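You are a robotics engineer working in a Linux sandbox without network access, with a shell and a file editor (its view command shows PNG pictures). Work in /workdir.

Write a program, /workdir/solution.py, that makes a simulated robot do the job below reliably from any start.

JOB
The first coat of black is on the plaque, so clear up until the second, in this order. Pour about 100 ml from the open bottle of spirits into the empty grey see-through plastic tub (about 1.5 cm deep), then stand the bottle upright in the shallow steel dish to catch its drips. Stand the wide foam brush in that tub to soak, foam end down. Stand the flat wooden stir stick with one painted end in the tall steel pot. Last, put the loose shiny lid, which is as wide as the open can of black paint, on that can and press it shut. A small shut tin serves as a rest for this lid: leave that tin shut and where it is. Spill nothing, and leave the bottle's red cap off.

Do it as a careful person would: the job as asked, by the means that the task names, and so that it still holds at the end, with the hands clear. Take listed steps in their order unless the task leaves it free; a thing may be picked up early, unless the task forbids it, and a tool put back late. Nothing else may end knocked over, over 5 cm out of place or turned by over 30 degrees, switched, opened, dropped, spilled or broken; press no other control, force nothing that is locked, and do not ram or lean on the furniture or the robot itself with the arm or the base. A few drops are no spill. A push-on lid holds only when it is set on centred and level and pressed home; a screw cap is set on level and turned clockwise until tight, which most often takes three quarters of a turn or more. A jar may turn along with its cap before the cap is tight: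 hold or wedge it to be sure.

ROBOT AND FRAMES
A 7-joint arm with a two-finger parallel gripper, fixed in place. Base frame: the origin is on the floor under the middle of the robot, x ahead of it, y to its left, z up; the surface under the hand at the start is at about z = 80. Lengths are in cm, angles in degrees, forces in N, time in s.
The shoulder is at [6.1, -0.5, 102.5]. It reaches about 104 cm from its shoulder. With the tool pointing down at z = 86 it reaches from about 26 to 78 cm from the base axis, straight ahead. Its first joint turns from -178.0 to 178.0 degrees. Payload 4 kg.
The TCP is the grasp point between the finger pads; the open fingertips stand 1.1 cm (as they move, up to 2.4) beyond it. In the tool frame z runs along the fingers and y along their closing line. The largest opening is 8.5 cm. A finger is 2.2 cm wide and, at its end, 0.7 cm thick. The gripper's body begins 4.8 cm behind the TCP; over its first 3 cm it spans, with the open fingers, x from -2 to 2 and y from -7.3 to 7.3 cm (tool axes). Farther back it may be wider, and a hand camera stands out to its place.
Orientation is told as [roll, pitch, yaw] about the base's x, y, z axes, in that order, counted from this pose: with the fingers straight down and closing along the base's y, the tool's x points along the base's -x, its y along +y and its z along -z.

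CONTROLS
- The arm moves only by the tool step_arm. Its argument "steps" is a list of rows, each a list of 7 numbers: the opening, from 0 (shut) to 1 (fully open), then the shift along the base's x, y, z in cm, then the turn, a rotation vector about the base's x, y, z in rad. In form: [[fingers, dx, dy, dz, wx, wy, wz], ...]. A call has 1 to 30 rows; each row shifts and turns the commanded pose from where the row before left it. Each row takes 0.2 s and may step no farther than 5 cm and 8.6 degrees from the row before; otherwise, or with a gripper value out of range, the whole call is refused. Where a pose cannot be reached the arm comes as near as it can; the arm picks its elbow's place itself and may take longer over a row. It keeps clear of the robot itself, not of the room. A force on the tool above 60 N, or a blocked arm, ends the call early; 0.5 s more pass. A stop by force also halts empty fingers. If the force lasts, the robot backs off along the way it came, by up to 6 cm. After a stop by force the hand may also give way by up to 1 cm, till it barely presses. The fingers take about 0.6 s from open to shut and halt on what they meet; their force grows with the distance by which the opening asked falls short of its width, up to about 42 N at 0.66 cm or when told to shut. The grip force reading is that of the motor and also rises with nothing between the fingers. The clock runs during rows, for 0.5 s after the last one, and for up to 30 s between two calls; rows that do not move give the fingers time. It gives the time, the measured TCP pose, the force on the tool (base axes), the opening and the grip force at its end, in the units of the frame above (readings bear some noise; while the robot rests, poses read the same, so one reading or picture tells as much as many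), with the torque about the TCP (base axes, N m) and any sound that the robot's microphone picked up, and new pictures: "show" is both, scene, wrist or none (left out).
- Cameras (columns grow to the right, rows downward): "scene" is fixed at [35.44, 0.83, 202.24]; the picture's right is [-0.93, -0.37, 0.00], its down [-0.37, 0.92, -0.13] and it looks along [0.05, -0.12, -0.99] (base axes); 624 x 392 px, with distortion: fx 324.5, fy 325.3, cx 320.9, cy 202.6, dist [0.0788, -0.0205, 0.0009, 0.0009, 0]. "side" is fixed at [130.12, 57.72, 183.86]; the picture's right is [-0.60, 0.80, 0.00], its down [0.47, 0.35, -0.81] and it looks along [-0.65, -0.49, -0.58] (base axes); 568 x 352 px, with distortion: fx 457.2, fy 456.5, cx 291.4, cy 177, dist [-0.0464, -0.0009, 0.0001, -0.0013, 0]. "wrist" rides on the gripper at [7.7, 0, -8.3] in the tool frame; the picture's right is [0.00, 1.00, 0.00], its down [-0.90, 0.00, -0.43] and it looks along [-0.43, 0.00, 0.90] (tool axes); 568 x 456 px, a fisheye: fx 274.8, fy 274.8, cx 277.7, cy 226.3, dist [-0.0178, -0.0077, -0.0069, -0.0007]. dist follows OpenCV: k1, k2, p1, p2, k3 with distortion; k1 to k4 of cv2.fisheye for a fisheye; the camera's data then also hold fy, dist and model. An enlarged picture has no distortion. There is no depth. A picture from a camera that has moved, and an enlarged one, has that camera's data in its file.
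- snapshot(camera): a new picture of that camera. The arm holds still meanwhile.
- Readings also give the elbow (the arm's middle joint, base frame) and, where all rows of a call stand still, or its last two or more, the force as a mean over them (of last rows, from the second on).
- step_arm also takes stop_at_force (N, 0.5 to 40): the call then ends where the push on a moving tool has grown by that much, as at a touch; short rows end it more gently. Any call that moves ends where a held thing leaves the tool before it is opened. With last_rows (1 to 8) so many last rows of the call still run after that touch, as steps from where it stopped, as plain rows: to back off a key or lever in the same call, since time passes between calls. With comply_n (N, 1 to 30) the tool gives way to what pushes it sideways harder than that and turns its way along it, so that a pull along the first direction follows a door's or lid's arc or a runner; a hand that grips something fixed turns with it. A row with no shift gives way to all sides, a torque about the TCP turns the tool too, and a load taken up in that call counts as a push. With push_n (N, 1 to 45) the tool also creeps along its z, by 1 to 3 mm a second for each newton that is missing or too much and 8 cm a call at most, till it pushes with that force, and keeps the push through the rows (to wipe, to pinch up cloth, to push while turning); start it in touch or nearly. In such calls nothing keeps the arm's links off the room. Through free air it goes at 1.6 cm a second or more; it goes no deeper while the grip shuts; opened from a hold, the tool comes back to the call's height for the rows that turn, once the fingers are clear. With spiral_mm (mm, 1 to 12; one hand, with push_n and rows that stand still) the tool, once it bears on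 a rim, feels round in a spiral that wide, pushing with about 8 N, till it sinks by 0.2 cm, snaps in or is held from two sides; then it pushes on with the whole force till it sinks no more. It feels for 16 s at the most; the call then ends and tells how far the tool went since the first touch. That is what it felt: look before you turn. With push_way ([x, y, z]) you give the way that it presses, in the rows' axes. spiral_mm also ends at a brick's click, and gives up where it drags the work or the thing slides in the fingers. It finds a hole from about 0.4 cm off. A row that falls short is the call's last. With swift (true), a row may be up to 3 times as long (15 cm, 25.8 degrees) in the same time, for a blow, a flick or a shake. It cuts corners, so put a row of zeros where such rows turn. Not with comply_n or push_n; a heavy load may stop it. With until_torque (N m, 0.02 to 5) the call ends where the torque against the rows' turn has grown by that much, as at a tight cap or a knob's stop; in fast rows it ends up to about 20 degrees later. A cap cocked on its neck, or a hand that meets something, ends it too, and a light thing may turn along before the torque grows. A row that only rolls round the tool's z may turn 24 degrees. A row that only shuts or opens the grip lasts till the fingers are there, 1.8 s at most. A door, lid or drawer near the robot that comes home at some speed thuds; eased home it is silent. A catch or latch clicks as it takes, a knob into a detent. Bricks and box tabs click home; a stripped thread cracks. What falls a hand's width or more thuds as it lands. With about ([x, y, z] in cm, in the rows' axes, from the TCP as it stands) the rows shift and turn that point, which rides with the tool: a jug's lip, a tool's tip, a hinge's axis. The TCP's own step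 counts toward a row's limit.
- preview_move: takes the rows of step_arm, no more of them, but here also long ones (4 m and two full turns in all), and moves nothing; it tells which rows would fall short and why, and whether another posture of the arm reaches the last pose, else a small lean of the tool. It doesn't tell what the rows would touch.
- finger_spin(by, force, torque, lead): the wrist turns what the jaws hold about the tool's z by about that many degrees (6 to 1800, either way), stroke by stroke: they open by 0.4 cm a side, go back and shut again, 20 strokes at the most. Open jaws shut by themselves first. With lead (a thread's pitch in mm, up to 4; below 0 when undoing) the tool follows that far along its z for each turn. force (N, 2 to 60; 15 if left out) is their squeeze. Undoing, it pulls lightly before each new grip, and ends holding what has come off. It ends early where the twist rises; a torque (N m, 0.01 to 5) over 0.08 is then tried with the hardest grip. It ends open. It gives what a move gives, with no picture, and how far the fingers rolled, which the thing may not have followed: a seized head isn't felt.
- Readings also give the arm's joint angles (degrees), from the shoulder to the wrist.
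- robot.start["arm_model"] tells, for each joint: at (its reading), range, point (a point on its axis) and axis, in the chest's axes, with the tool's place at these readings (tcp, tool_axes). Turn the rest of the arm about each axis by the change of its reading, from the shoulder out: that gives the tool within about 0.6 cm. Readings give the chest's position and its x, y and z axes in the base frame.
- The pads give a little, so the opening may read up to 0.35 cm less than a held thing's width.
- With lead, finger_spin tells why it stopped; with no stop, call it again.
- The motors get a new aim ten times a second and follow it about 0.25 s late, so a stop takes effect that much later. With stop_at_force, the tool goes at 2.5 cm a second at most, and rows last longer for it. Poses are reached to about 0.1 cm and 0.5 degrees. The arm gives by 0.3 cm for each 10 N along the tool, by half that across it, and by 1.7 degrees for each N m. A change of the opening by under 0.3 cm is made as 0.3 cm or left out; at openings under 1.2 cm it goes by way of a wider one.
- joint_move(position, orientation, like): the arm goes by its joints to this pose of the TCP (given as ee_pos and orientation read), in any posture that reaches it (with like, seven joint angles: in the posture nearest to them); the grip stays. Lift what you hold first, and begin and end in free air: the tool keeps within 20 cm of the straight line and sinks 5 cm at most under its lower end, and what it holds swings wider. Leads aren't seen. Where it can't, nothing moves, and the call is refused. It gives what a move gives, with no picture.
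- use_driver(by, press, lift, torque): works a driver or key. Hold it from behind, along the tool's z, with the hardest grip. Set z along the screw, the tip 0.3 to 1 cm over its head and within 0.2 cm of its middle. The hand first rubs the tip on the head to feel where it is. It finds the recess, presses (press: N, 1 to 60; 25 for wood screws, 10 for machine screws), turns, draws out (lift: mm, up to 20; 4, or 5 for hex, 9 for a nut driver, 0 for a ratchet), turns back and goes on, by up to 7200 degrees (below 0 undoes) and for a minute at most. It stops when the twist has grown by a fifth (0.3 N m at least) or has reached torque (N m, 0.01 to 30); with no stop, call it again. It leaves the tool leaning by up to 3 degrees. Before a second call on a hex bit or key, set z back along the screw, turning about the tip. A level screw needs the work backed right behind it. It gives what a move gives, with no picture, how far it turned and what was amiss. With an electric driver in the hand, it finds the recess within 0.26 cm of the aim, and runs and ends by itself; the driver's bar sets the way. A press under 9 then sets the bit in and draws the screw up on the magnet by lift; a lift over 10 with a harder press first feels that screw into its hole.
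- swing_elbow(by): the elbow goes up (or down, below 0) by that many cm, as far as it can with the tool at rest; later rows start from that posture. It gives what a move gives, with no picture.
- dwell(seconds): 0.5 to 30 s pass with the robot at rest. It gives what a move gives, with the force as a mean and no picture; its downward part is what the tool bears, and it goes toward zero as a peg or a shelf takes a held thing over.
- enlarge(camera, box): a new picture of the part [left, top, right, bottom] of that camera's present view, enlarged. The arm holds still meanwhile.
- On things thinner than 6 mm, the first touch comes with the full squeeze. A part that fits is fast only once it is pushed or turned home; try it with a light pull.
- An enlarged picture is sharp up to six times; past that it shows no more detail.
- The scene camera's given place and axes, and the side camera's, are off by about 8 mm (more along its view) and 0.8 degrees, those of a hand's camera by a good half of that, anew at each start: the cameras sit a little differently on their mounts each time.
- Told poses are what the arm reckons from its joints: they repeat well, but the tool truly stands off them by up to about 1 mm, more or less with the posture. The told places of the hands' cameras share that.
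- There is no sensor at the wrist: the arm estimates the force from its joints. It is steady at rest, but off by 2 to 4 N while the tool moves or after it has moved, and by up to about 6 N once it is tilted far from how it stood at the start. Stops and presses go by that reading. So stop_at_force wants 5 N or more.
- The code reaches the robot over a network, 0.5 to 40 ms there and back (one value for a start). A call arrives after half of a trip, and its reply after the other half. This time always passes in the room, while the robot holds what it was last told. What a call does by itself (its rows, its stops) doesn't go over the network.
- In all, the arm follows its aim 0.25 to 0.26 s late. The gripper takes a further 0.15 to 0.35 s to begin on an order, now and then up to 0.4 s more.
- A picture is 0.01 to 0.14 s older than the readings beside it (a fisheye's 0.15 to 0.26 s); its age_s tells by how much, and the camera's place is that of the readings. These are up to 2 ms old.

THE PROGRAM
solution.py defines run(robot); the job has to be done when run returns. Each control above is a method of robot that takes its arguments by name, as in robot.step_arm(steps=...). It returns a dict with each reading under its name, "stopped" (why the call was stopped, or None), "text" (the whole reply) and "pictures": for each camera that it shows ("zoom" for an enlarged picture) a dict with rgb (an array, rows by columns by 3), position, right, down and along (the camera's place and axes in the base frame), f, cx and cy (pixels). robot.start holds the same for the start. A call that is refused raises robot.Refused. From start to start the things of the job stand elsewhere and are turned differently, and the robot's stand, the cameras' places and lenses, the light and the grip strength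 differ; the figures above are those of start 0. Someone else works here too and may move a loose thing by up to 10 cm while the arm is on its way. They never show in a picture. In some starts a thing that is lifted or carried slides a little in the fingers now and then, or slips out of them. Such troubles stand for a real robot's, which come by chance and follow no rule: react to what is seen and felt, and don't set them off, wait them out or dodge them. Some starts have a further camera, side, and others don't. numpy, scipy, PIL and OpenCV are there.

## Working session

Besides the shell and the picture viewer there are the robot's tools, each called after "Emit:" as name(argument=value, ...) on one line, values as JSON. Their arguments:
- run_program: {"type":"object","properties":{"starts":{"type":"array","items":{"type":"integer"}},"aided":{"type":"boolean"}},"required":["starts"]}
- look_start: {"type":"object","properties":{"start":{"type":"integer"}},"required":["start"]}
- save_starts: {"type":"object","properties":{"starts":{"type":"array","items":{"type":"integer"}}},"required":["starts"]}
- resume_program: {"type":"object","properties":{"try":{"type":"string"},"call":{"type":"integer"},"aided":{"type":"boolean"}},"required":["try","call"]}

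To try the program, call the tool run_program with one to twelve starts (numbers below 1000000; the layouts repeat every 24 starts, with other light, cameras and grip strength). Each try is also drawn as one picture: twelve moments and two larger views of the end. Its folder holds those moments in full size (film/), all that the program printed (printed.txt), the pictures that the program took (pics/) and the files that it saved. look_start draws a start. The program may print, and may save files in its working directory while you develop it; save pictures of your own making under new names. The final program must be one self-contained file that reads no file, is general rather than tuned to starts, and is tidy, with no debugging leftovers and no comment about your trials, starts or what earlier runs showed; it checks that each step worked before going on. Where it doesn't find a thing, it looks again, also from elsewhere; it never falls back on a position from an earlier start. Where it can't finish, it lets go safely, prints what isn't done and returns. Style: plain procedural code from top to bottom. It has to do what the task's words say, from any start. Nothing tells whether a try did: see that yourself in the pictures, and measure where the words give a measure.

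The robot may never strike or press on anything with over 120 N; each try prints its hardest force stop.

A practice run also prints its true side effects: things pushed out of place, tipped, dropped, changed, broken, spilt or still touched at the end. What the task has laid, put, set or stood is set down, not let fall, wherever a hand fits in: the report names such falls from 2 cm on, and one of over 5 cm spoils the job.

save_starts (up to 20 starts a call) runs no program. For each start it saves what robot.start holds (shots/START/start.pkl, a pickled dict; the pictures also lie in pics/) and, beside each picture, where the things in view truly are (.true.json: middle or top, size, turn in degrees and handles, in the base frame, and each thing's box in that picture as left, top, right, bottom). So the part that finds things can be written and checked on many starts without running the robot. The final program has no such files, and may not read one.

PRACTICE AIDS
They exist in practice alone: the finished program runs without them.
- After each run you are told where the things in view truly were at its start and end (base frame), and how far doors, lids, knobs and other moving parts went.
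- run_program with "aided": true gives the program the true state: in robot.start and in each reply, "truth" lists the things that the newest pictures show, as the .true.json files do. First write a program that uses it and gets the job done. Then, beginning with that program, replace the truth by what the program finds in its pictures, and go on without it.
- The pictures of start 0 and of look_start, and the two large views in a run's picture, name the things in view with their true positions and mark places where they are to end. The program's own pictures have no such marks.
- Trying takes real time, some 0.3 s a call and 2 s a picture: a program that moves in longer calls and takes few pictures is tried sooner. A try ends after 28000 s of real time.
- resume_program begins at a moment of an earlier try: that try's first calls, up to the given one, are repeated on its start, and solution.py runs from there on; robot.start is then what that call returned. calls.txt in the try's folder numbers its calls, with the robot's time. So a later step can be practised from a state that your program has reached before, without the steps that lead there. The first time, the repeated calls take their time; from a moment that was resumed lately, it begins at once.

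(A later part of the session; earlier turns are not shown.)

```bash
cd /workdir; cat src/f_1look.py src/d_stand.py
```

```text
# ---------------------------------------------------------------- keeping track of the things

# The headings and dips from which the hand looks over the bench; the second round is for what the first missed.
SURVEYS = [[(55, 72), (25, 52), (-10, 75), (-45, 52), (-78, 72)],
           [(-95, 55), (-60, 70), (-25, 45), (5, 62), (40, 45), (70, 60)]]
BENCH, BENCH_HALF = np.array([25.0, -10.0]), 80
seen = {}   # for each round thing, its sightings since it last moved


def glance(camera="wrist"):
    return as_view(arm["robot"].snapshot(camera=camera)["pictures"][camera], camera)


def look(cameras=None):
    """Fresh views, taken with the arm at rest."""
    weight(0.5)
    return [glance(camera) for camera in cameras or arm["cameras"]]


def enlarged(view, middle, half):
    """A sharper view of what lies within half (cm) of a point; the view itself if it doesn't show the point."""
    pixel, size = project(view, middle), np.array(view["clear"].shape[::-1])
    margin = half * view["f"] / np.linalg.norm(middle - view["position"])
    if (pixel < 0).any() or (pixel > size).any():
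        return view
    box = np.concatenate([np.maximum(pixel - margin, 0), np.minimum(pixel + margin, size)]).astype(int)
    try:
        picture = arm["robot"].enlarge(camera=view["camera"], box=box.tolist())["pictures"]["zoom"]
    except arm["robot"].Refused:
        return view
    return as_view(picture, view["camera"], view["white"])


def loaded_fingers():
    """The balls that cover the fingers and what they hold."""
    held = arm["held"]
    return np.vstack([OPEN_FINGERS if held["gap"] > 4 else SHUT_FINGERS, held["load"]]) if held else OPEN_FINGERS


def held_names():
    return [arm["held"]["name"]] if arm["held"] else []


def past_load(views):
    """The views without what the hand holds."""
    tcp, tool = arm["pose"]
    balls = arm["held"]["load"] if arm["held"] else []
    return [masked(view, [tcp + tool @ ball[:3] + BALL * (ball[3] - 0.5) for ball in balls]) for view in views]


def record(name, sights):
    """Keep new sightings of a thing: all from the hand, and the latest from each fixed camera."""
    fixed = {sight["view"]["camera"] for sight in sights} - {"wrist"}
    seen[name] = [sight for sight in seen.get(name, [])[-9:] if sight["view"]["camera"] not in fixed] + sights


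def recalibrate():
    places = {name: things[name] for name, sights in seen.items() if sights}
    things.update(calibrate([sight for name in places for sight in seen[name]], places))


def locate(name, views):
    """Bring a round thing's place up to date. Gives whether it was seen."""
    fit = spotted(past_load(views), name)
    if fit is None:
        return False
    place, sights = fit
    if np.median([np.linalg.norm(misfit(sight, things[name])) * sight["doubt"] * sight["grain"] for sight in sights]) > 0.6:
        seen[name], things[name] = [], place
    record(name, sights)
    things[name] = place_from(seen[name], things[name])
    return True


def note_bar(name, middle, along):
    things[name], in_way[name] = {"middle": middle, "along": along}, bar_cylinders(name, middle, along)


def is_propped(middle):
    return middle[2] > TABLE + 4


def fit_lying(name, views, middle, along, raised):
    """Fit the brush or stick where it lies; raised allows for its resting on something. Gives whether it fits."""
    views = views if is_propped(middle) else [masked(view, standing_parts()) for view in views]
    moves = free_moves(along, unit(np.cross(UP, along)), 0.6, 0.5, 0.04, *((1.5, 0.12) if raised else (1e-3, 1e-3)))
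    score, middle, along = bar_fit(views, name, middle, along, moves)
    if score > BAR_SHOWS:
        note_bar(name, middle, along)
    return score > BAR_SHOWS


def locate_lying(name, views, near, half):
    """Bring the pose of the lying brush or stick up to date. Gives whether it was seen."""
    score, middle, along = bar_search(table_maps(views, near, half), name, near)
    last = things.get(name)
    if last and (score < 0.38 or is_propped(last["middle"]) or (apart(middle, last["middle"]) < 1.5 and along @ last["along"] > 0.99)):
        return fit_lying(name, views, last["middle"], last["along"], False)
    return score >= 0.38 and fit_lying(name, views, middle, along, len(views) > 1)


def sight(name, views):
    if name in BARS:
        return locate_lying(name, views, things[name]["middle"][:2], 30)
    return locate(name, views)


def refresh(views):
    """Bring the places of all round things up to date, and with them the cameras' mounts."""
    for name in list(seen):
        locate(name, views)
    recalibrate()
    if "bottle" not in seen:
        things["bottle"] = things["dish"]
    if "lid" in seen:
        things["tin"] = things["lid"]


def overview(stops):
    """Views of the bench from high up."""
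    views = []
    for heading, dip in stops:
        travel(postures(backed((point(arm["shoulder"] + 27 * level(heading), 75), aimed(heading, dip)), -WRIST_BACK))[0])
        views += look(["wrist"])
    return views + look([camera for camera in arm["cameras"] if camera != "wrist"])


def identify(views):
    """Find all things in the views, and calibrate the cameras by them. Gives the names of those not found."""
    places = {}
    for name in CIRCLES:
        places.update({name: place for score, place in search(views, name, BENCH, BENCH_HALF, 1.2)[::-1]
                       if score > LIKELY[name] and all(apart(place, spot) > CIRCLES[other][0][0] + 1.5
                                                       for other, spot in places.items())})
    if "turntable" in places:
        in_way["turntable"] = [(*places.pop("turntable"), 13.7, TABLE + 7.6)]
    things.update(places)
    for reach_cm in (1.5, 0.6):
        seen.clear()
        for name in set(CLEAR) & set(places):
            sights = [sighting(view, name, things[name], reach_cm * (1 if view["camera"] == "wrist" else 2)) for view in views]
            sights = [sight for sight in sights if sight and sight["score"] > 0.7 * CLEAR[name]]
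            if sights:
                seen[name] = sights
        if seen:
            recalibrate()
    if "lid" in seen:
        things["tin"] = things["lid"]
    in_way["boards"] = boards_in(table_maps(views, BENCH, BENCH_HALF), BENCH)
    return ([name for name in CLEAR if name not in seen]
            + [name for name in BARS if not locate_lying(name, views, BENCH, BENCH_HALF)])


def survey():
    views = []
    for stops in SURVEYS:
        views += overview(stops)
        missing = identify(views)
        if not missing:
            return
    raise Trouble("not found: " + ", ".join(missing))


def kept_level():
    """Whether the hand holds a thing that it must not tip."""
    return bool(arm["held"]) and arm["held"]["name"] in ("bottle", "lid")


def peeks(target, slope, view, start, _):
    """Options to bring the hand's camera to where it looks down on a point, past the fingers and their load."""
    rays = [unit([aside, -up, 1]) @ view["axes"] for aside in (0, -0.5, 0.5, -0.95, 0.95) for up in (0.05, 0.35)]
    rays = [start[1].T @ ray for ray in rays if sampled(view, (view["position"] + 30 * ray + 4 * BALL)[None])[1].all()]
    if kept_level():
        heading, taken = heading_of(start[1][:, 2]), arm["held"]["taken"][1]
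        upright = turn(UP, heading - heading_of(taken[:, 2])) @ taken
        stances = [turn(level(heading + 90), nod) @ upright @ turn(UP, roll)
                   for nod in (0, 12, 24) for roll in (0, -20, 20, -38, 38)]
    else:
        stances = [aimed(bearing(target), dip) for dip in range(10, 91, 10)]
    options = []
    for axes, ray in [(turn(UP, swing) @ stance, ray) for swing in (0, -35, 35, -70, 70) for stance in stances for ray in rays]:
        miss = abs(np.degrees(np.arcsin(-axes[2] @ ray)) - slope)
        for distance in (35, 45) if miss < 7 else ():
            end = target - axes @ (WRIST_CAMERA + distance * ray), axes
            options.append({"cost": miss / 8 + distance / 15, "legs": [
                leg(carried(start, end, 0) if kept_level() else [end], loaded_fingers(), held_names())]})
    return options


def peek(target, slope=58):
    """Move to where the hand's camera sees a point well, and give fresh views."""
    view = past_load([glance()])[0]
    option = plan([partial(peeks, target, slope, view)], "look from nearby", anew=not kept_level())
    if kept_level():
        follow(option["legs"], cm=2.5, degrees=5)
    else:
        begin(option, loaded_fingers())
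    return look()


def middle_of(name):
    return things[name]["middle"] if name in BARS else point(things[name], BULK[name][1] / 2)


def find(name):
    """Make sure of where a thing is, looking from elsewhere if need be."""
    views = look()
    if not arm["held"]:
        refresh(views)
    if sight(name, views) or sight(name, peek(middle_of(name))):
        return
    for stops in SURVEYS if not arm["held"] else ():
        views = overview(stops)
        if locate_lying(name, views, BENCH, BENCH_HALF) if name in BARS else locate(name, views):
            return
    raise Trouble(f"the {name} is not to be seen")


# ---------------------------------------------------------------- ways to handle the brush and the stick

# "holds" (along it, from its middle) and "dips" are the ways to grip it. The fingers are opened to "around"
# and asked to shut to "squeeze". It is stood with its tip "aside" of the vessel's middle, leaning by "lean",
# and then settles at a slant of about "slant".
LONG = {"brush": {"around": 4.0, "squeeze": 0.0, "holds": (-4, -6.5, -2.5), "dips": (55, 70, 90),
                  "into": "tub", "aside": 0.0, "lean": 9.0, "slant": 37.0},
        "stick": {"around": 4.2, "squeeze": 2.2, "holds": (-4, -2, -6, -8, 0, -10, -12, 1.5), "dips": (90, 75),
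                  "into": "pot", "aside": 0.8, "lean": 12.0, "slant": 33.0}}
FLOOR = 0.3   # the height of the floor of the tub and of the pot
LIFT = 14.0   # how high the brush and the stick are carried
# Ways to carry them: the point about which the butt is raised (0: the fingers, 1: the tip), the shares of the time
# at which it has arrived and at which the raising begins, and how far the way bulges to the left and upwards.
CARRIES = [(1, 0.6, 0.55, 0, 0), (1, 0.6, 0.55, -14, 0), (1, 0.6, 0.55, 14, 0), (1, 0.7, 0.2, 0, 0),
           (0, 1.0, 0.55, 0, 0), (0, 1.0, 0.55, -14, 0), (0, 1.0, 0.55, 14, 0), (0, 1.0, 0.2, 0, 0), (0, 1.0, 0.4, 0, 12)]
COMPASS = np.array([level(heading)[:2] for heading in range(0, 360, 10)])


def finger_balls(gap):
    return SHUT_FINGERS[[0, 0, 1, 2]] + np.outer([1, -1, 0.7, -0.7], [0, gap / 2, 0, 0])


def lowest_corner(axes, gap):
    """From the TCP to the lowest edge of the fingertips."""
    return finger_reach(gap) * axes[:, 2] - 1.1 * axes[:, 0] * np.sign(np.round(axes[2, 0], 2))


def long_grips(name, anywhere, *_):
    """Options to take the brush or stick so that it can be stood or, with anywhere, by any part of its bare wood."""
    shape, middle, along = LONG[name], things[name]["middle"], things[name]["along"]
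    holds = sorted(np.arange(BARS[name]["from"] + 1, BARS[name]["to"] - 1, 1.5), key=abs) if anywhere else shape["holds"]
    fingers, options = finger_balls(shape["around"]), []
    for rank, where in enumerate(holds):
        for steepness, dip in enumerate((90, 70, 110, 55, 125, 40, 140) if anywhere else shape["dips"]):
            for roll in (0, 180):
                axes, spot = aimed(heading_of(along), dip, roll), middle + along * where
                depth = max(spot[2] - TABLE - 1.3, 0.0)
                hold = point(spot, depth + 0.1) - lowest_corner(axes, 2 * BARS[name]["half"]), axes
                ready, lifted = shifted(hold, 10 * UP), shifted(hold, LIFT * UP)
                options.append({"hold": hold, "ready": ready, "lifted": lifted, "on table": depth == 0,
                                "cost": 0.3 * rank + 0.8 * steepness + roll / 400,
                                "held": {"middle": axes.T @ (middle - hold[0]), "along": axes.T @ along},
                                "legs": [leg([lifted, ready], fingers, [name]),
                                         leg(line(ready, hold) + line(hold, lifted), fingers, [name, "boards", "table"])]})
    return options


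def long_load(name, held):
    bar = BARS[name]
    return np.array([(*(held["middle"] + held["along"] * s), bar["broad"] + 0.5 if s > bar["to"] else 1.6)
                     for s in np.linspace(bar["from"] + 1, bar["tip"] - 1.5, 9)])


def leaning(name, heading, slant):
    """The middle and the direction of the brush or stick where it leans on its vessel's rim."""
    radius, height, _ = CIRCLES[LONG[name]["into"]][0]
    rim = point(things[LONG[name]["into"]], height) + level(heading) * (radius - 0.5)
    along = turn(level(heading + 90), slant) @ -UP
    return rim + along * ((height - FLOOR) / -along[2] - BARS[name]["tip"]), along


def bar_cylinders(name, middle, along):
    """Cylinders that cover the brush or stick."""
    spots = middle + np.outer(np.linspace(BARS[name]["from"] + 1, BARS[name]["to"], 4), along)
    return [(x, y, 2.8, z + (1.5 if z > TABLE + 3 else 0.5)) for x, y, z in spots]


def fall_risk(name, poses, held):
    """How badly the held thing would fall on this way: onto other things, off the bench, or beside its vessel."""
    tcps, tools = (np.array(part) for part in zip(*poses))
    middles, alongs, vessel = tcps + tools @ held["middle"], tools @ held["along"], things[LONG[name]["into"]]
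    names, cylinders = obstacles()
    others = cylinders[[other not in ("table", "stand", name) for other in names]]
    gaps = np.linalg.norm(middles[:, None, :2] - others[:, :2], axis=2) - others[:, 2]
    beyond = (middles[:, :2] @ COMPASS.T - (others[:, :2] @ COMPASS.T).max(0)).max(1)
    astray = between(np.linalg.norm((middles + BARS[name]["tip"] * alongs)[:, :2] - vessel, axis=1), 1, 4)
    mishaps = 0.15 + np.exp(-gaps.min(1).clip(0) / 4) + between(beyond, -10, 10) + 2 * np.abs(alongs[:, 2])
    return float((mishaps * (0.3 + 0.7 * astray)) @ (middles[:, 2] - TABLE) / 20)


def long_carries(start, end, tip):
    """Ways to carry a long thing to the end with its tip kept low, turning it first and raising its butt last."""
    yaw = wrapped(heading_of(end[1][:, 1]) - heading_of(start[1][:, 1]))
    lying = turn(UP, yaw) @ start[1]
    spin = turn_between(lying, end[1])
    first, last = [(tcp + tool @ tip)[2] for tcp, tool in (start, end)]
    for pivot, arrival, delay, bulge, rise in CARRIES:
        shift = end[0] + pivot * (end[1] - lying) @ tip - start[0]
        count = int(max((np.linalg.norm(shift[:2]) + abs(bulge) + 2 * rise) / arrival / 6, abs(yaw) / arrival / 15,
                        np.linalg.norm(spin) / (1 - delay) / 0.25)) + 1
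        share = np.arange(1, count + 1)[:, None] / count
        gone = between(share, 0, arrival)
        raised = Rotation.from_rotvec(between(share, delay, 1) * spin).as_matrix() @ lying
        tools = Rotation.from_rotvec((between(share, 0, 0.8 * arrival) - 1) * np.radians(yaw) * UP).as_matrix() @ raised
        tcps = (start[0] + gone * shift - pivot * (raised - lying) @ tip
                + np.sin(np.pi * gone) * bulge * level(heading_of(shift) + 90))
        tcps[:, 2] = np.interp(share[:, 0], [0, 0.2, 0.8, 1], [first, first + rise, last + rise, last]) - tools[:, 2] @ tip
        yield list(zip(tcps, tools))


def long_lays(name, start, held):
    """Options to lay the held thing down nearby, where there is room round it."""
    balls, options = np.vstack([SHUT_FINGERS, long_load(name, held)]), []
    for shift in [distance * level(heading) for distance in (10, 17) for heading in range(0, 360, 30)]:
        over, laid = shifted(start, shift), shifted(start, shift - LIFT * UP)
        options.append({"laid": laid, "cost": 3 * fall_risk(name, [over], held), "legs": [
            leg(line(start, over), balls, [name, LONG[name]["into"]]), leg([laid], balls + [0, 0, 0, 1], [name, "table"])]})
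    return options


def long_stands(name, start, held):
    """Options to stand the held thing in its vessel, leaning away from the hand or towards it."""
    shape, vessel = LONG[name], things[LONG[name]["into"]]
    own = [held["along"], unit(np.cross(held["along"], np.cross([0, 1, 0], held["along"])))]
    tip, balls = held["middle"] + BARS[name]["tip"] * held["along"], np.vstack([SHUT_FINGERS, long_load(name, held)])
    later = [things["lid"], things["can"], (things["lid"] + things["can"]) / 2,
             things["lid"] - 15 * level(bearing(things["lid"]))[:2], things["can"] - 15 * level(bearing(things["can"]))[:2]]
    if name == "brush":
        later += [things["stick"]["middle"] + things["stick"]["along"] * s for s in (-9, -4)]
    options = []
    for heading in range(0, 360, 15):
        across = level(heading + 90)
        down = turn(across, shape["lean"]) @ -UP
        butt = bar_cylinders(name, *leaning(name, heading, shape["slant"]))[0]
        crowding = sum(np.exp(-apart(butt, place) / 8) for place in later)
        for side in (-1, 1):
            axes = Rotation.align_vectors([down, side * across], own)[0].as_matrix()
            stood = point(vessel, FLOOR) + level(heading) * shape["aside"] - axes @ tip, axes
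            above = shifted(stood, (BULK[shape["into"]][1] + 3.0) * UP)
            towards_hand = axes[:, 2] @ level(heading) < 0
            letting_go = leg(line(above, stood) + line(stood, backed(stood, 7)), finger_balls(shape["around"] + 1), [name])
            options += [{"stood": stood, "above": above, "heading": heading,
                         "cost": 4 * crowding + 0.8 * towards_hand + 0.3 * fall_risk(name, way, held),
                         "legs": [leg(way, balls, [name, shape["into"]]), letting_go]}
                        for way in long_carries(start, above, tip)]
    return options
```

```bash
cd /workdir; cat src/f_2steps.py
```

```text
# ---------------------------------------------------------------- taking and bringing

SEEN = []  # DEV
astray = set()   # the long things that have left the fingers
FIRM = 17.5   # N; a grip that holds the bottle and is far from crushing it


def approach(name, stages, gap):
    """Bring the open fingers up to a thing, making sure of its place on the way. Gives the planned grip."""
    for _ in range(4):
        find(name)
        option, planned = plan(stages, f"take the {name}", anew=True), middle_of(name)
        set_fingers(gap)
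        begin(option)
        views = look()
        refresh(views)
        if not sight(name, views) or apart(middle_of(name), planned) > 1.5:
            continue
        move([renewed(option, stages[0])["ready"]], cm=2.5)
        sight(name, look())
        if apart(middle_of(name), planned) < 1.5:
            return renewed(option, stages[0])
        move(option["legs"][0]["poses"][:1])
    raise Trouble(f"the {name} is not where it was seen")


def grip(name, option, squeezes, width, load):
    """Shut the fingers on a thing, step by step till they hold it firmly, and lift it.

    If they don't find its width, they let go and draw back.
    """
    for squeeze in squeezes:
        gap = set_fingers(squeeze, 5)
        if arm["reply"]["gripper_force"] > FIRM:
            break
    if not width - 0.6 < gap < width + 0.5 or arm["reply"]["gripper_force"] < 3:
        set_fingers(min(width + 2, 8.5))
        move([option["ready"]], cm=1.5)
        raise Trouble(f"the fingers missed the {name}")
    arm["held"] = {"name": name, "gap": gap, "load": load, "taken": option["hold"], "pose": option.get("held")}
    move([option["lifted"]], cm=2.0)
    check_hold()


def holding():
    held, reply = arm["held"], arm["reply"]
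    return bool(held) and abs(reply["finger_gap"] - held["gap"]) < 0.3 and reply["gripper_force"] > 3


def check_hold():
    if not holding():
        raise Trouble(f"the {arm['held']['name']} has slipped from the fingers")


def let_go():
    """Note that the hand is empty, and where a brush or stick has left it."""
    for name in set(held_names()) & set(BARS):
        things[name]["middle"] = point(arm["pose"][0] + arm["pose"][1] @ arm["held"]["pose"]["middle"], BARS[name]["height"])
        astray.add(name)
    arm["held"] = None


def release(gap):
    set_fingers(gap)
    let_go()


def rise(touching=(), balls=SHUT_FINGERS):
    """Bring the hand up from where it has worked."""
    try:
        follow(plan([partial(ways_up, touching=touching, balls=balls)], "rise")["legs"])
    except Trouble:
        move([shifted(arm["aim"], 8 * UP)], cm=1.5)


def put_back():
    """Set down what the hand holds, where it was taken from if there is a way, and get clear."""
    held = arm["held"]

    def ways_back(start, _):
        end = shifted(held["taken"], 8 * UP)
        return [{"cost": height / 10, "legs": [leg(carried(start, end, height), loaded_fingers(), [held["name"], "tin"])]}
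                for height in (0, 10, 20)]

    try:
        follow(plan([ways_back], "put it back")["legs"], cm=2.5, degrees=5)
    except Trouble:
        arm["aim"] = arm["pose"]
    lower((point(arm["aim"][0], 1.5), arm["aim"][1]), 0.0)
    release(min(held["gap"] + 2, 8.5))
    move([backed(arm["aim"], 8)], cm=1.5)
    rise(obstacles()[0])


def bring(target, stages, what):
    """Carry the held thing along the first leg of a plan, and make sure there of the target's place."""
    for _ in range(4):
        option, planned = plan(stages, what, arm["held"]["pose"]), things[target]
        follow(option["legs"][:1], **({"cm": 2.5, "degrees": 5} if kept_level() else {}))
        views = look()
        check_hold()
        if not locate(target, views):
            here = arm["aim"]
            find(target)
            if apart(things[target], planned) < 1.5:
                move(carried(arm["aim"], here, 0), cm=2.5, degrees=5)
        if apart(things[target], planned) < 1.5:
            return option, views
    raise Trouble(f"the {target} is not where it was seen")


# ---------------------------------------------------------------- pouring

WANTED, ENOUGH = 100.0, 88.0   # ml
ML_PER_NEWTON = 138.0
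ML_PER_CM = 72.0          # in the tub
LINE_OF_NONE = 0.49       # from where the liquid's line rises
RUN_OUT_TIME = 4.8        # s in which most of what stands over the bottle's lip runs out
# By tilt, the ml that stay in the bottle.
KEPT_TILTS = [66, 72, 75, 78, 81, 90, 93, 96, 99, 102]
KEPT = [630, 600, 572, 525, 454, 191, 110, 44, 13, 2]
FILLS = np.arange(100.0, 630.0, 2.0)
# For each way that the bottle may have been filled: what has run out by now, and how badly that fits the readings.
spirits = {"poured": 0 * FILLS, "misfit": 0 * FILLS, "time": 0.0}


def likely(values):
    """The mean of values that depend on the fill."""
    return float(np.average(values, weights=np.exp(spirits["misfit"].min() - spirits["misfit"])))


def weigh_in(errors):
    """Count a reading against the fills, by its error for each in units of its noise."""
    spirits["misfit"] += 3 * np.log1p(errors ** 2 / 5)


def bottle_tilt():
    return float(np.degrees(np.arccos(arm["pose"][1][2] @ aimed(0, BOTTLE_DIP)[2])))


def excess(tilt):
    """For each fill, the ml that stand over the lip at this tilt."""
    return (FILLS - spirits["poured"] - np.interp(tilt, KEPT_TILTS, KEPT)).clip(0)


def run_on(tilt, time):
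    """Reckon what runs out at this tilt up to this time."""
    spirits["poured"] = spirits["poured"] + excess(tilt) * (1 - np.exp((spirits["time"] - time) / RUN_OUT_TIME))
    spirits["time"] = time


def measure_bottle(view):
    """See how high the fingers are on the bottle. Gives how far it has slid since this was last seen."""
    check_hold()
    held = arm["held"]
    last, height = held["pose"], grip_height(view, held["pose"])
    if height is None or height > BOTTLE_GRIP + 4.5:
        put_back()
        raise Trouble("the bottle has slid far in the fingers")
    held.update(pose=height, load=bottle_load(height))
    return height - last


def take_bottle():
    option = approach("bottle", [bottle_grips, pours, bottle_stands, ways_up], 8.5)
    reach(option["ready"])
    move([option["hold"]], cm=1.2)
    seen["bottle"] = []
    grip("bottle", option, (6.95, 6.63, 6.31, 6.0), 7.2, bottle_load(BOTTLE_GRIP))
    if measure_bottle(glance()) > 1.5:
        put_back()
        raise Trouble("the bottle slid in the fingers as it was lifted")


def run_out(pose_at, amount):
    """Tilt the bottle on, a little at a time, till this much in all has run out."""
    aim = float(np.clip(np.interp(-FILLS[spirits["misfit"] < spirits["misfit"].min() + 6].max() + likely(spirits["poured"]),
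                                  -np.array(KEPT), KEPT_TILTS), 75, 100))
    move([pose_at(arm["held"]["pose"], tilt) for tilt in np.linspace(0, aim, 12)], cm=1.5, degrees=3)
    spirits["time"] = arm["reply"]["time_s"]
    last, rests, poured = None, 0, 0.0
    while aim < 104:
        tilt = bottle_tilt()
        force = np.array(noted(arm["robot"].dwell(seconds=0.5))["mean force"])
        run_on(tilt, arm["reply"]["time_s"] - 0.75)
        if rests and apart(force, last[0]) < 0.12:
            weigh_in(((spirits["poured"] - last[1]) / ML_PER_NEWTON - (force - last[0])[2]) / 0.018)
        before, poured, to_come = poured, likely(spirits["poured"]), likely(excess(tilt))
        last, rests = (force, spirits["poured"]), rests + 1
        print("  pour", round(aim, 1), round(tilt, 1), arm["reply"]["time_s"], force, np.round([poured, to_come, likely(FILLS)]))  # DEV
        if (rests > 2 or before > 40) and poured + 0.25 * to_come > amount:
            run_on(tilt, arm["reply"]["time_s"] + 0.4)
            return aim
        if rests > 3 and to_come < 20 and poured + to_come < amount + 4:
            height = grip_height(glance(), arm["held"]["pose"])
            arm["held"]["pose"] = height or arm["held"]["pose"]
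            aim += min(2.0 if aim > 77 else 3.0, (amount + 16 - poured - to_come) / 32)
            move([pose_at(arm["held"]["pose"], aim)], degrees=4)
            run_on(tilt, arm["reply"]["time_s"] - 0.4)
            rests = 0
    return aim


def tilt_back(pose_at):
    move([pose_at(arm["held"]["pose"], tilt) for tilt in np.linspace(bottle_tilt() - 6, 0, 10)], cm=2.0, degrees=6)


def pour():
    """Pour by the weight that the bottle loses, see how deep it stands, and add what is missing."""
    if not arm["held"]:
        take_bottle()
    for _ in range(4):
        if likely(spirits["poured"]) < ENOUGH:
            option, views = bring("tub", [pours, bottle_stands, ways_up], "pour")
            measure_bottle(views[0])
            pose_at = partial(pour_pose, option["heading"], option["side"])
            try:
                run_out(pose_at, WANTED)
            finally:
                if holding():
                    tilt_back(pose_at)
        middle, expected = middle_of("tub"), LINE_OF_NONE + spirits["poured"] / ML_PER_CM
        view = past_load([enlarged(peek(middle, 50)[0], middle, 8)])[0]
        height = liquid_line(view, likely(expected))
        print("poured", round(likely(spirits["poured"])), "fill", round(likely(FILLS)), "line", height)  # DEV
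        SEEN.append((likely(spirits["poured"]), view))  # DEV
        if height is not None:
            weigh_in((expected - height) / 0.07)
        if likely(spirits["poured"]) > ENOUGH:
            return
    raise Trouble("too little has run into the tub")


def stand_bottle():
    if not arm["held"]:
        take_bottle()
    option, views = bring("dish", [bottle_stands, ways_up], "stand the bottle in the dish")
    measure_bottle(views[0])
    option = renewed(option, bottle_stands, arm["held"]["pose"])
    reach(option["above"])
    move([shifted(option["stood"], 5.5 * UP)], cm=2.0)
    if not -1.0 < lower(option["stood"], 1.5, 6.0) < 2.5:
        move([option["above"]], cm=1.5)
        raise Trouble("the bottle does not come down on the floor of the dish")
    release(8.5)
    things["bottle"] = things["dish"]
    move([backed(arm["aim"], 8)], cm=1.5)
    rise(["bottle", "dish"], OPEN_FINGERS)
    place, sights = pinned(look(), "bottle", things["dish"], 2.0)
    print("bottle stands", evidence(sights), place - things["dish"])  # DEV
    if evidence(sights) < 0.8 or apart(place, things["dish"]) > 3:
        raise Trouble("the bottle does not stand in the dish")
    del seen["bottle"]


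# ---------------------------------------------------------------- standing the brush and the stick

def measure_hold(name, views):
    """See how the brush or stick now lies in the fingers."""
    (tcp, tool), held = arm["pose"], arm["held"]["pose"]
    middle, along = tcp + tool @ held["middle"], tool @ held["along"]
    views = [view if view["camera"] == "wrist" else enlarged(view, middle, 20) for view in views]
    dev_hold(name, views)  # DEV
    moves = free_moves(along, tool[:, 1], 0.8, 0.1, 0.02, 0.15, 0.12)
    moves[4, :3] = moves[4, 3:] * ((held["middle"] - [0, 0, 1.5]) @ held["along"])   # it swivels between the fingertips
    score, middle, along = bar_fit(views, name, middle, along, moves, np.cross(along, tool[:, 1]))
    print("in hand", name, len(views), round(score, 2), held["middle"], held["along"], tool.T @ (middle - tcp), tool.T @ along, true_hold(name))  # DEV
    if score > 0.5 and (len(views) > 1 or along @ tool @ held["along"] < 0.98):
        held = {"middle": tool.T @ (middle - tcp), "along": tool.T @ along}
        arm["held"].update(pose=held, load=long_load(name, held))


def pick_long(name, stages):
    shape = LONG[name]
    option = approach(name, stages, shape["around"])
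    move([shifted(option["hold"], 1.2 * UP)], cm=2.0)
    if option["on table"]:
        lower(option["hold"], 0.6)
        ease_off(0.15 * UP)
    else:
        lower(option["hold"], 0.0)
    held = dict(option["held"], middle=option["held"]["middle"] + option["hold"][1].T @ (option["hold"][0] - arm["aim"][0]))
    grip(name, dict(option, held=held), [shape["squeeze"]], 2 * BARS[name]["half"], long_load(name, held))
    measure_hold(name, [glance()])
    lowest = (arm["aim"][0] + arm["held"]["load"][:, :3] @ arm["aim"][1].T)[:, 2].min() - TABLE
    if lowest < LIFT - 2:
        move([shifted(arm["aim"], (LIFT - lowest) * UP)], cm=2.0)


def take_long(name):
    """Pick up the brush or stick. Where it lies too tight for that, first lay it somewhere better."""
    stages = [partial(long_grips, name, False), partial(long_stands, name), ways_up]
    try:
        pick_long(name, stages)
    except NoWay:
        pick_long(name, [partial(long_grips, name, True), partial(long_lays, name)])
        arm["held"]["taken"] = plan([partial(long_lays, name)], f"lay the {name} down", arm["held"]["pose"])["laid"]
        put_back()
        if not stands(name):
            pick_long(name, stages)


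def stands(name):
    """See how the brush or stick has come to rest after leaving the fingers. Gives whether it stands in its vessel."""
    vessel, near, views = LONG[name]["into"], things[name]["middle"], []
    for more, sure in ((look, 0.45), (partial(peek, point(near, 10)), 0.45), (partial(overview, SURVEYS[0]), BAR_SHOWS)):
        views += more()
        score, middle, along = bar_anyhow(views, name, near)
        print("rests", name, round(score, 2), middle, along, things[vessel], len(views))  # DEV
        if score < sure:
            continue
        note_bar(name, middle, along)
        tip = middle + BARS[name]["tip"] * along
        if apart(tip, things[vessel]) < CIRCLES[vessel][0][0] + 0.5 and tip[2] < TABLE + 5 and along[2] < -0.6:
            return True
        if score > 0.6 and not is_propped(middle):
            break
    return False


def stand_long(name):
    shape, stage = LONG[name], partial(long_stands, name)
    vessel = shape["into"]
    if not arm["held"]:
        if name in astray and stands(name):
            return
        take_long(name)
    option, views = bring(vessel, [stage, ways_up], f"stand the {name}")
    measure_hold(name, views)
    option = renewed(option, stage, arm["held"]["pose"])
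    move([option["above"]], cm=2.0, degrees=4)
    short = lower(option["stood"], -0.4)
    print("lowered", name, round(short, 2))  # DEV
    check_hold()
    if short > 3:
        move([option["above"]], cm=1.5)
        raise Trouble(f"the {name} does not go down into the {vessel}")
    release(shape["around"] + 1)
    in_way[name] = bar_cylinders(name, *leaning(name, option["heading"], shape["slant"]))
    move([backed(arm["aim"], 7)], cm=1.5)
    rise([name], finger_balls(shape["around"] + 1))
    if not stands(name):
        raise Trouble(f"the {name} does not stand in the {vessel}")


# ---------------------------------------------------------------- shutting the can

def measure_lid(views):
    """See with the fixed cameras where the held lid is, as against the can."""
    tcp, tool = arm["pose"]
    middle = tcp + tool @ arm["held"]["pose"]
    circles = [(radius, middle[2] - TABLE + height - LID_REST, side) for radius, height, side in CIRCLES["lid"]]
    shifts = []
    for view in views[1:]:
        view = enlarged(view, (middle + point(things["can"], CAN_TOP)) / 2, 15)
        lid = sighting(view, "lid", middle[:2], 2.5, circles)
        can = pinned(past_load([view]), "can", things["can"], 0.6)[0]
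        if lid and lid["score"] > CLEAR["lid"]:
            shifts.append(place_from([lid], middle[:2]) - middle[:2] - (can - things["can"]))
    print("lid in hand", shifts)  # DEV
    if shifts:
        arm["held"]["pose"] = arm["held"]["pose"] + np.mean(shifts, 0) @ tool[:2]


def lay_lid():
    """Bring the lid onto the can."""
    if not arm["held"]:
        option = approach("lid", [lid_grips, lid_sets, partial(ways_up, touching=["can"], balls=SHUT_FINGERS)], LID_GAP)
        reach(option["ready"])
        move([option["hold"]], cm=1.0)
        grip("lid", option, [0.0], 2 * LID_HALF, lid_load(option["held"]))
        seen.pop("lid")
    option, views = bring("can", [lid_sets], "lay the lid on the can")
    measure_lid(views)
    option = renewed(option, lid_sets, arm["held"]["pose"])
    move([option["above"]], cm=2.0, degrees=4)
    reach(shifted(option["laid"], 0.8 * UP))
    move([option["laid"]], cm=0.3)
    check_hold()
    release(LID_LOOSE)
    things["lid"] = things["can"]
    move(option["freeing"], cm=0.3, degrees=3)
    rise(["can", "lid"])


def press_lid(sweep):
    """Press on the lid's middle. Gives whether it was heard to snap home."""
    set_fingers(0.0)
    option = plan([partial(lid_presses, sweep)], "press the lid", anew=True)
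    begin(option, SHUT_FINGERS)
    planned = things["can"]
    if locate("can", look()) and apart(things["can"], planned) > 1.5:
        things["lid"] = things["can"]
        raise Trouble("the can is not where it was seen")
    print("can at press", things["can"] - planned)  # DEV
    option = renewed(option, partial(lid_presses, sweep))
    move(option["way"] + [shifted(option["touch"], 1.5 * UP)], cm=1.0 if sweep else 2.0)
    short = lower(option["touch"], 0.8)
    for force in (19, 26, 32):
        reply = noted(arm["robot"].step_arm(steps=[[0.0] * 7] * 8, push_n=force, push_way=[0, 0, -1]))
        print("press", round(short, 2), force, reply.get("heard"), arm["pose"][0] - option["touch"][0], reply["contact_force"])  # DEV
        if "snap" in str(reply.get("heard")):
            break
    ease_off(2 * UP)
    move([option["above"]])
    return "snap" in str(reply.get("heard"))


def shut_can():
    if apart(things["lid"], things["can"]) > 3:
        lay_lid()
    if not (press_lid(False) or press_lid(True)):
        raise Trouble("the lid has not snapped home")


# ---------------------------------------------------------------- the job

def recover(trouble):
    """Note whether the hand still holds its thing, set down what it can't bring on, and get an empty hand clear."""
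    weight(0.5)
    arm["aim"] = arm["pose"]
    if not holding():
        let_go()
        if arm["pose"][0][2] < TABLE + 14:
            rise(obstacles()[0])
    elif isinstance(trouble, NoWay):
        put_back()


def run(robot):
    arm.update(robot=robot, held=None, opening=1.0,
               cameras=["wrist"] + [camera for camera in ("scene", "side") if camera in robot.start["pictures"]])
    load_model(robot.start)
    noted(robot.start)
    arm["aim"] = arm["pose"]
    steps = [("find the things", survey, 1),
             ("pour the spirits into the tub", pour, 5),
             ("stand the bottle in the dish", stand_bottle, 3),
             ("stand the brush in the tub", partial(stand_long, "brush"), 8),
             ("stand the stick in the pot", partial(stand_long, "stick"), 8),
             ("shut the can", shut_can, 3)]
    for number, (what, step, tries) in enumerate(steps):
        for _ in range(tries):
            try:
                step()
                print("done", what, arm["reply"]["time_s"])  # DEV
                break
            except (Trouble, robot.Refused) as trouble:
                print(f"Trying to {what}: {trouble}.")
                recover(trouble)
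        else:
            if holding():
                put_back()
            print("Not done: " + "; ".join(what for what, _, _ in steps[number:]) + ".")
            return
    print("All done.")
```

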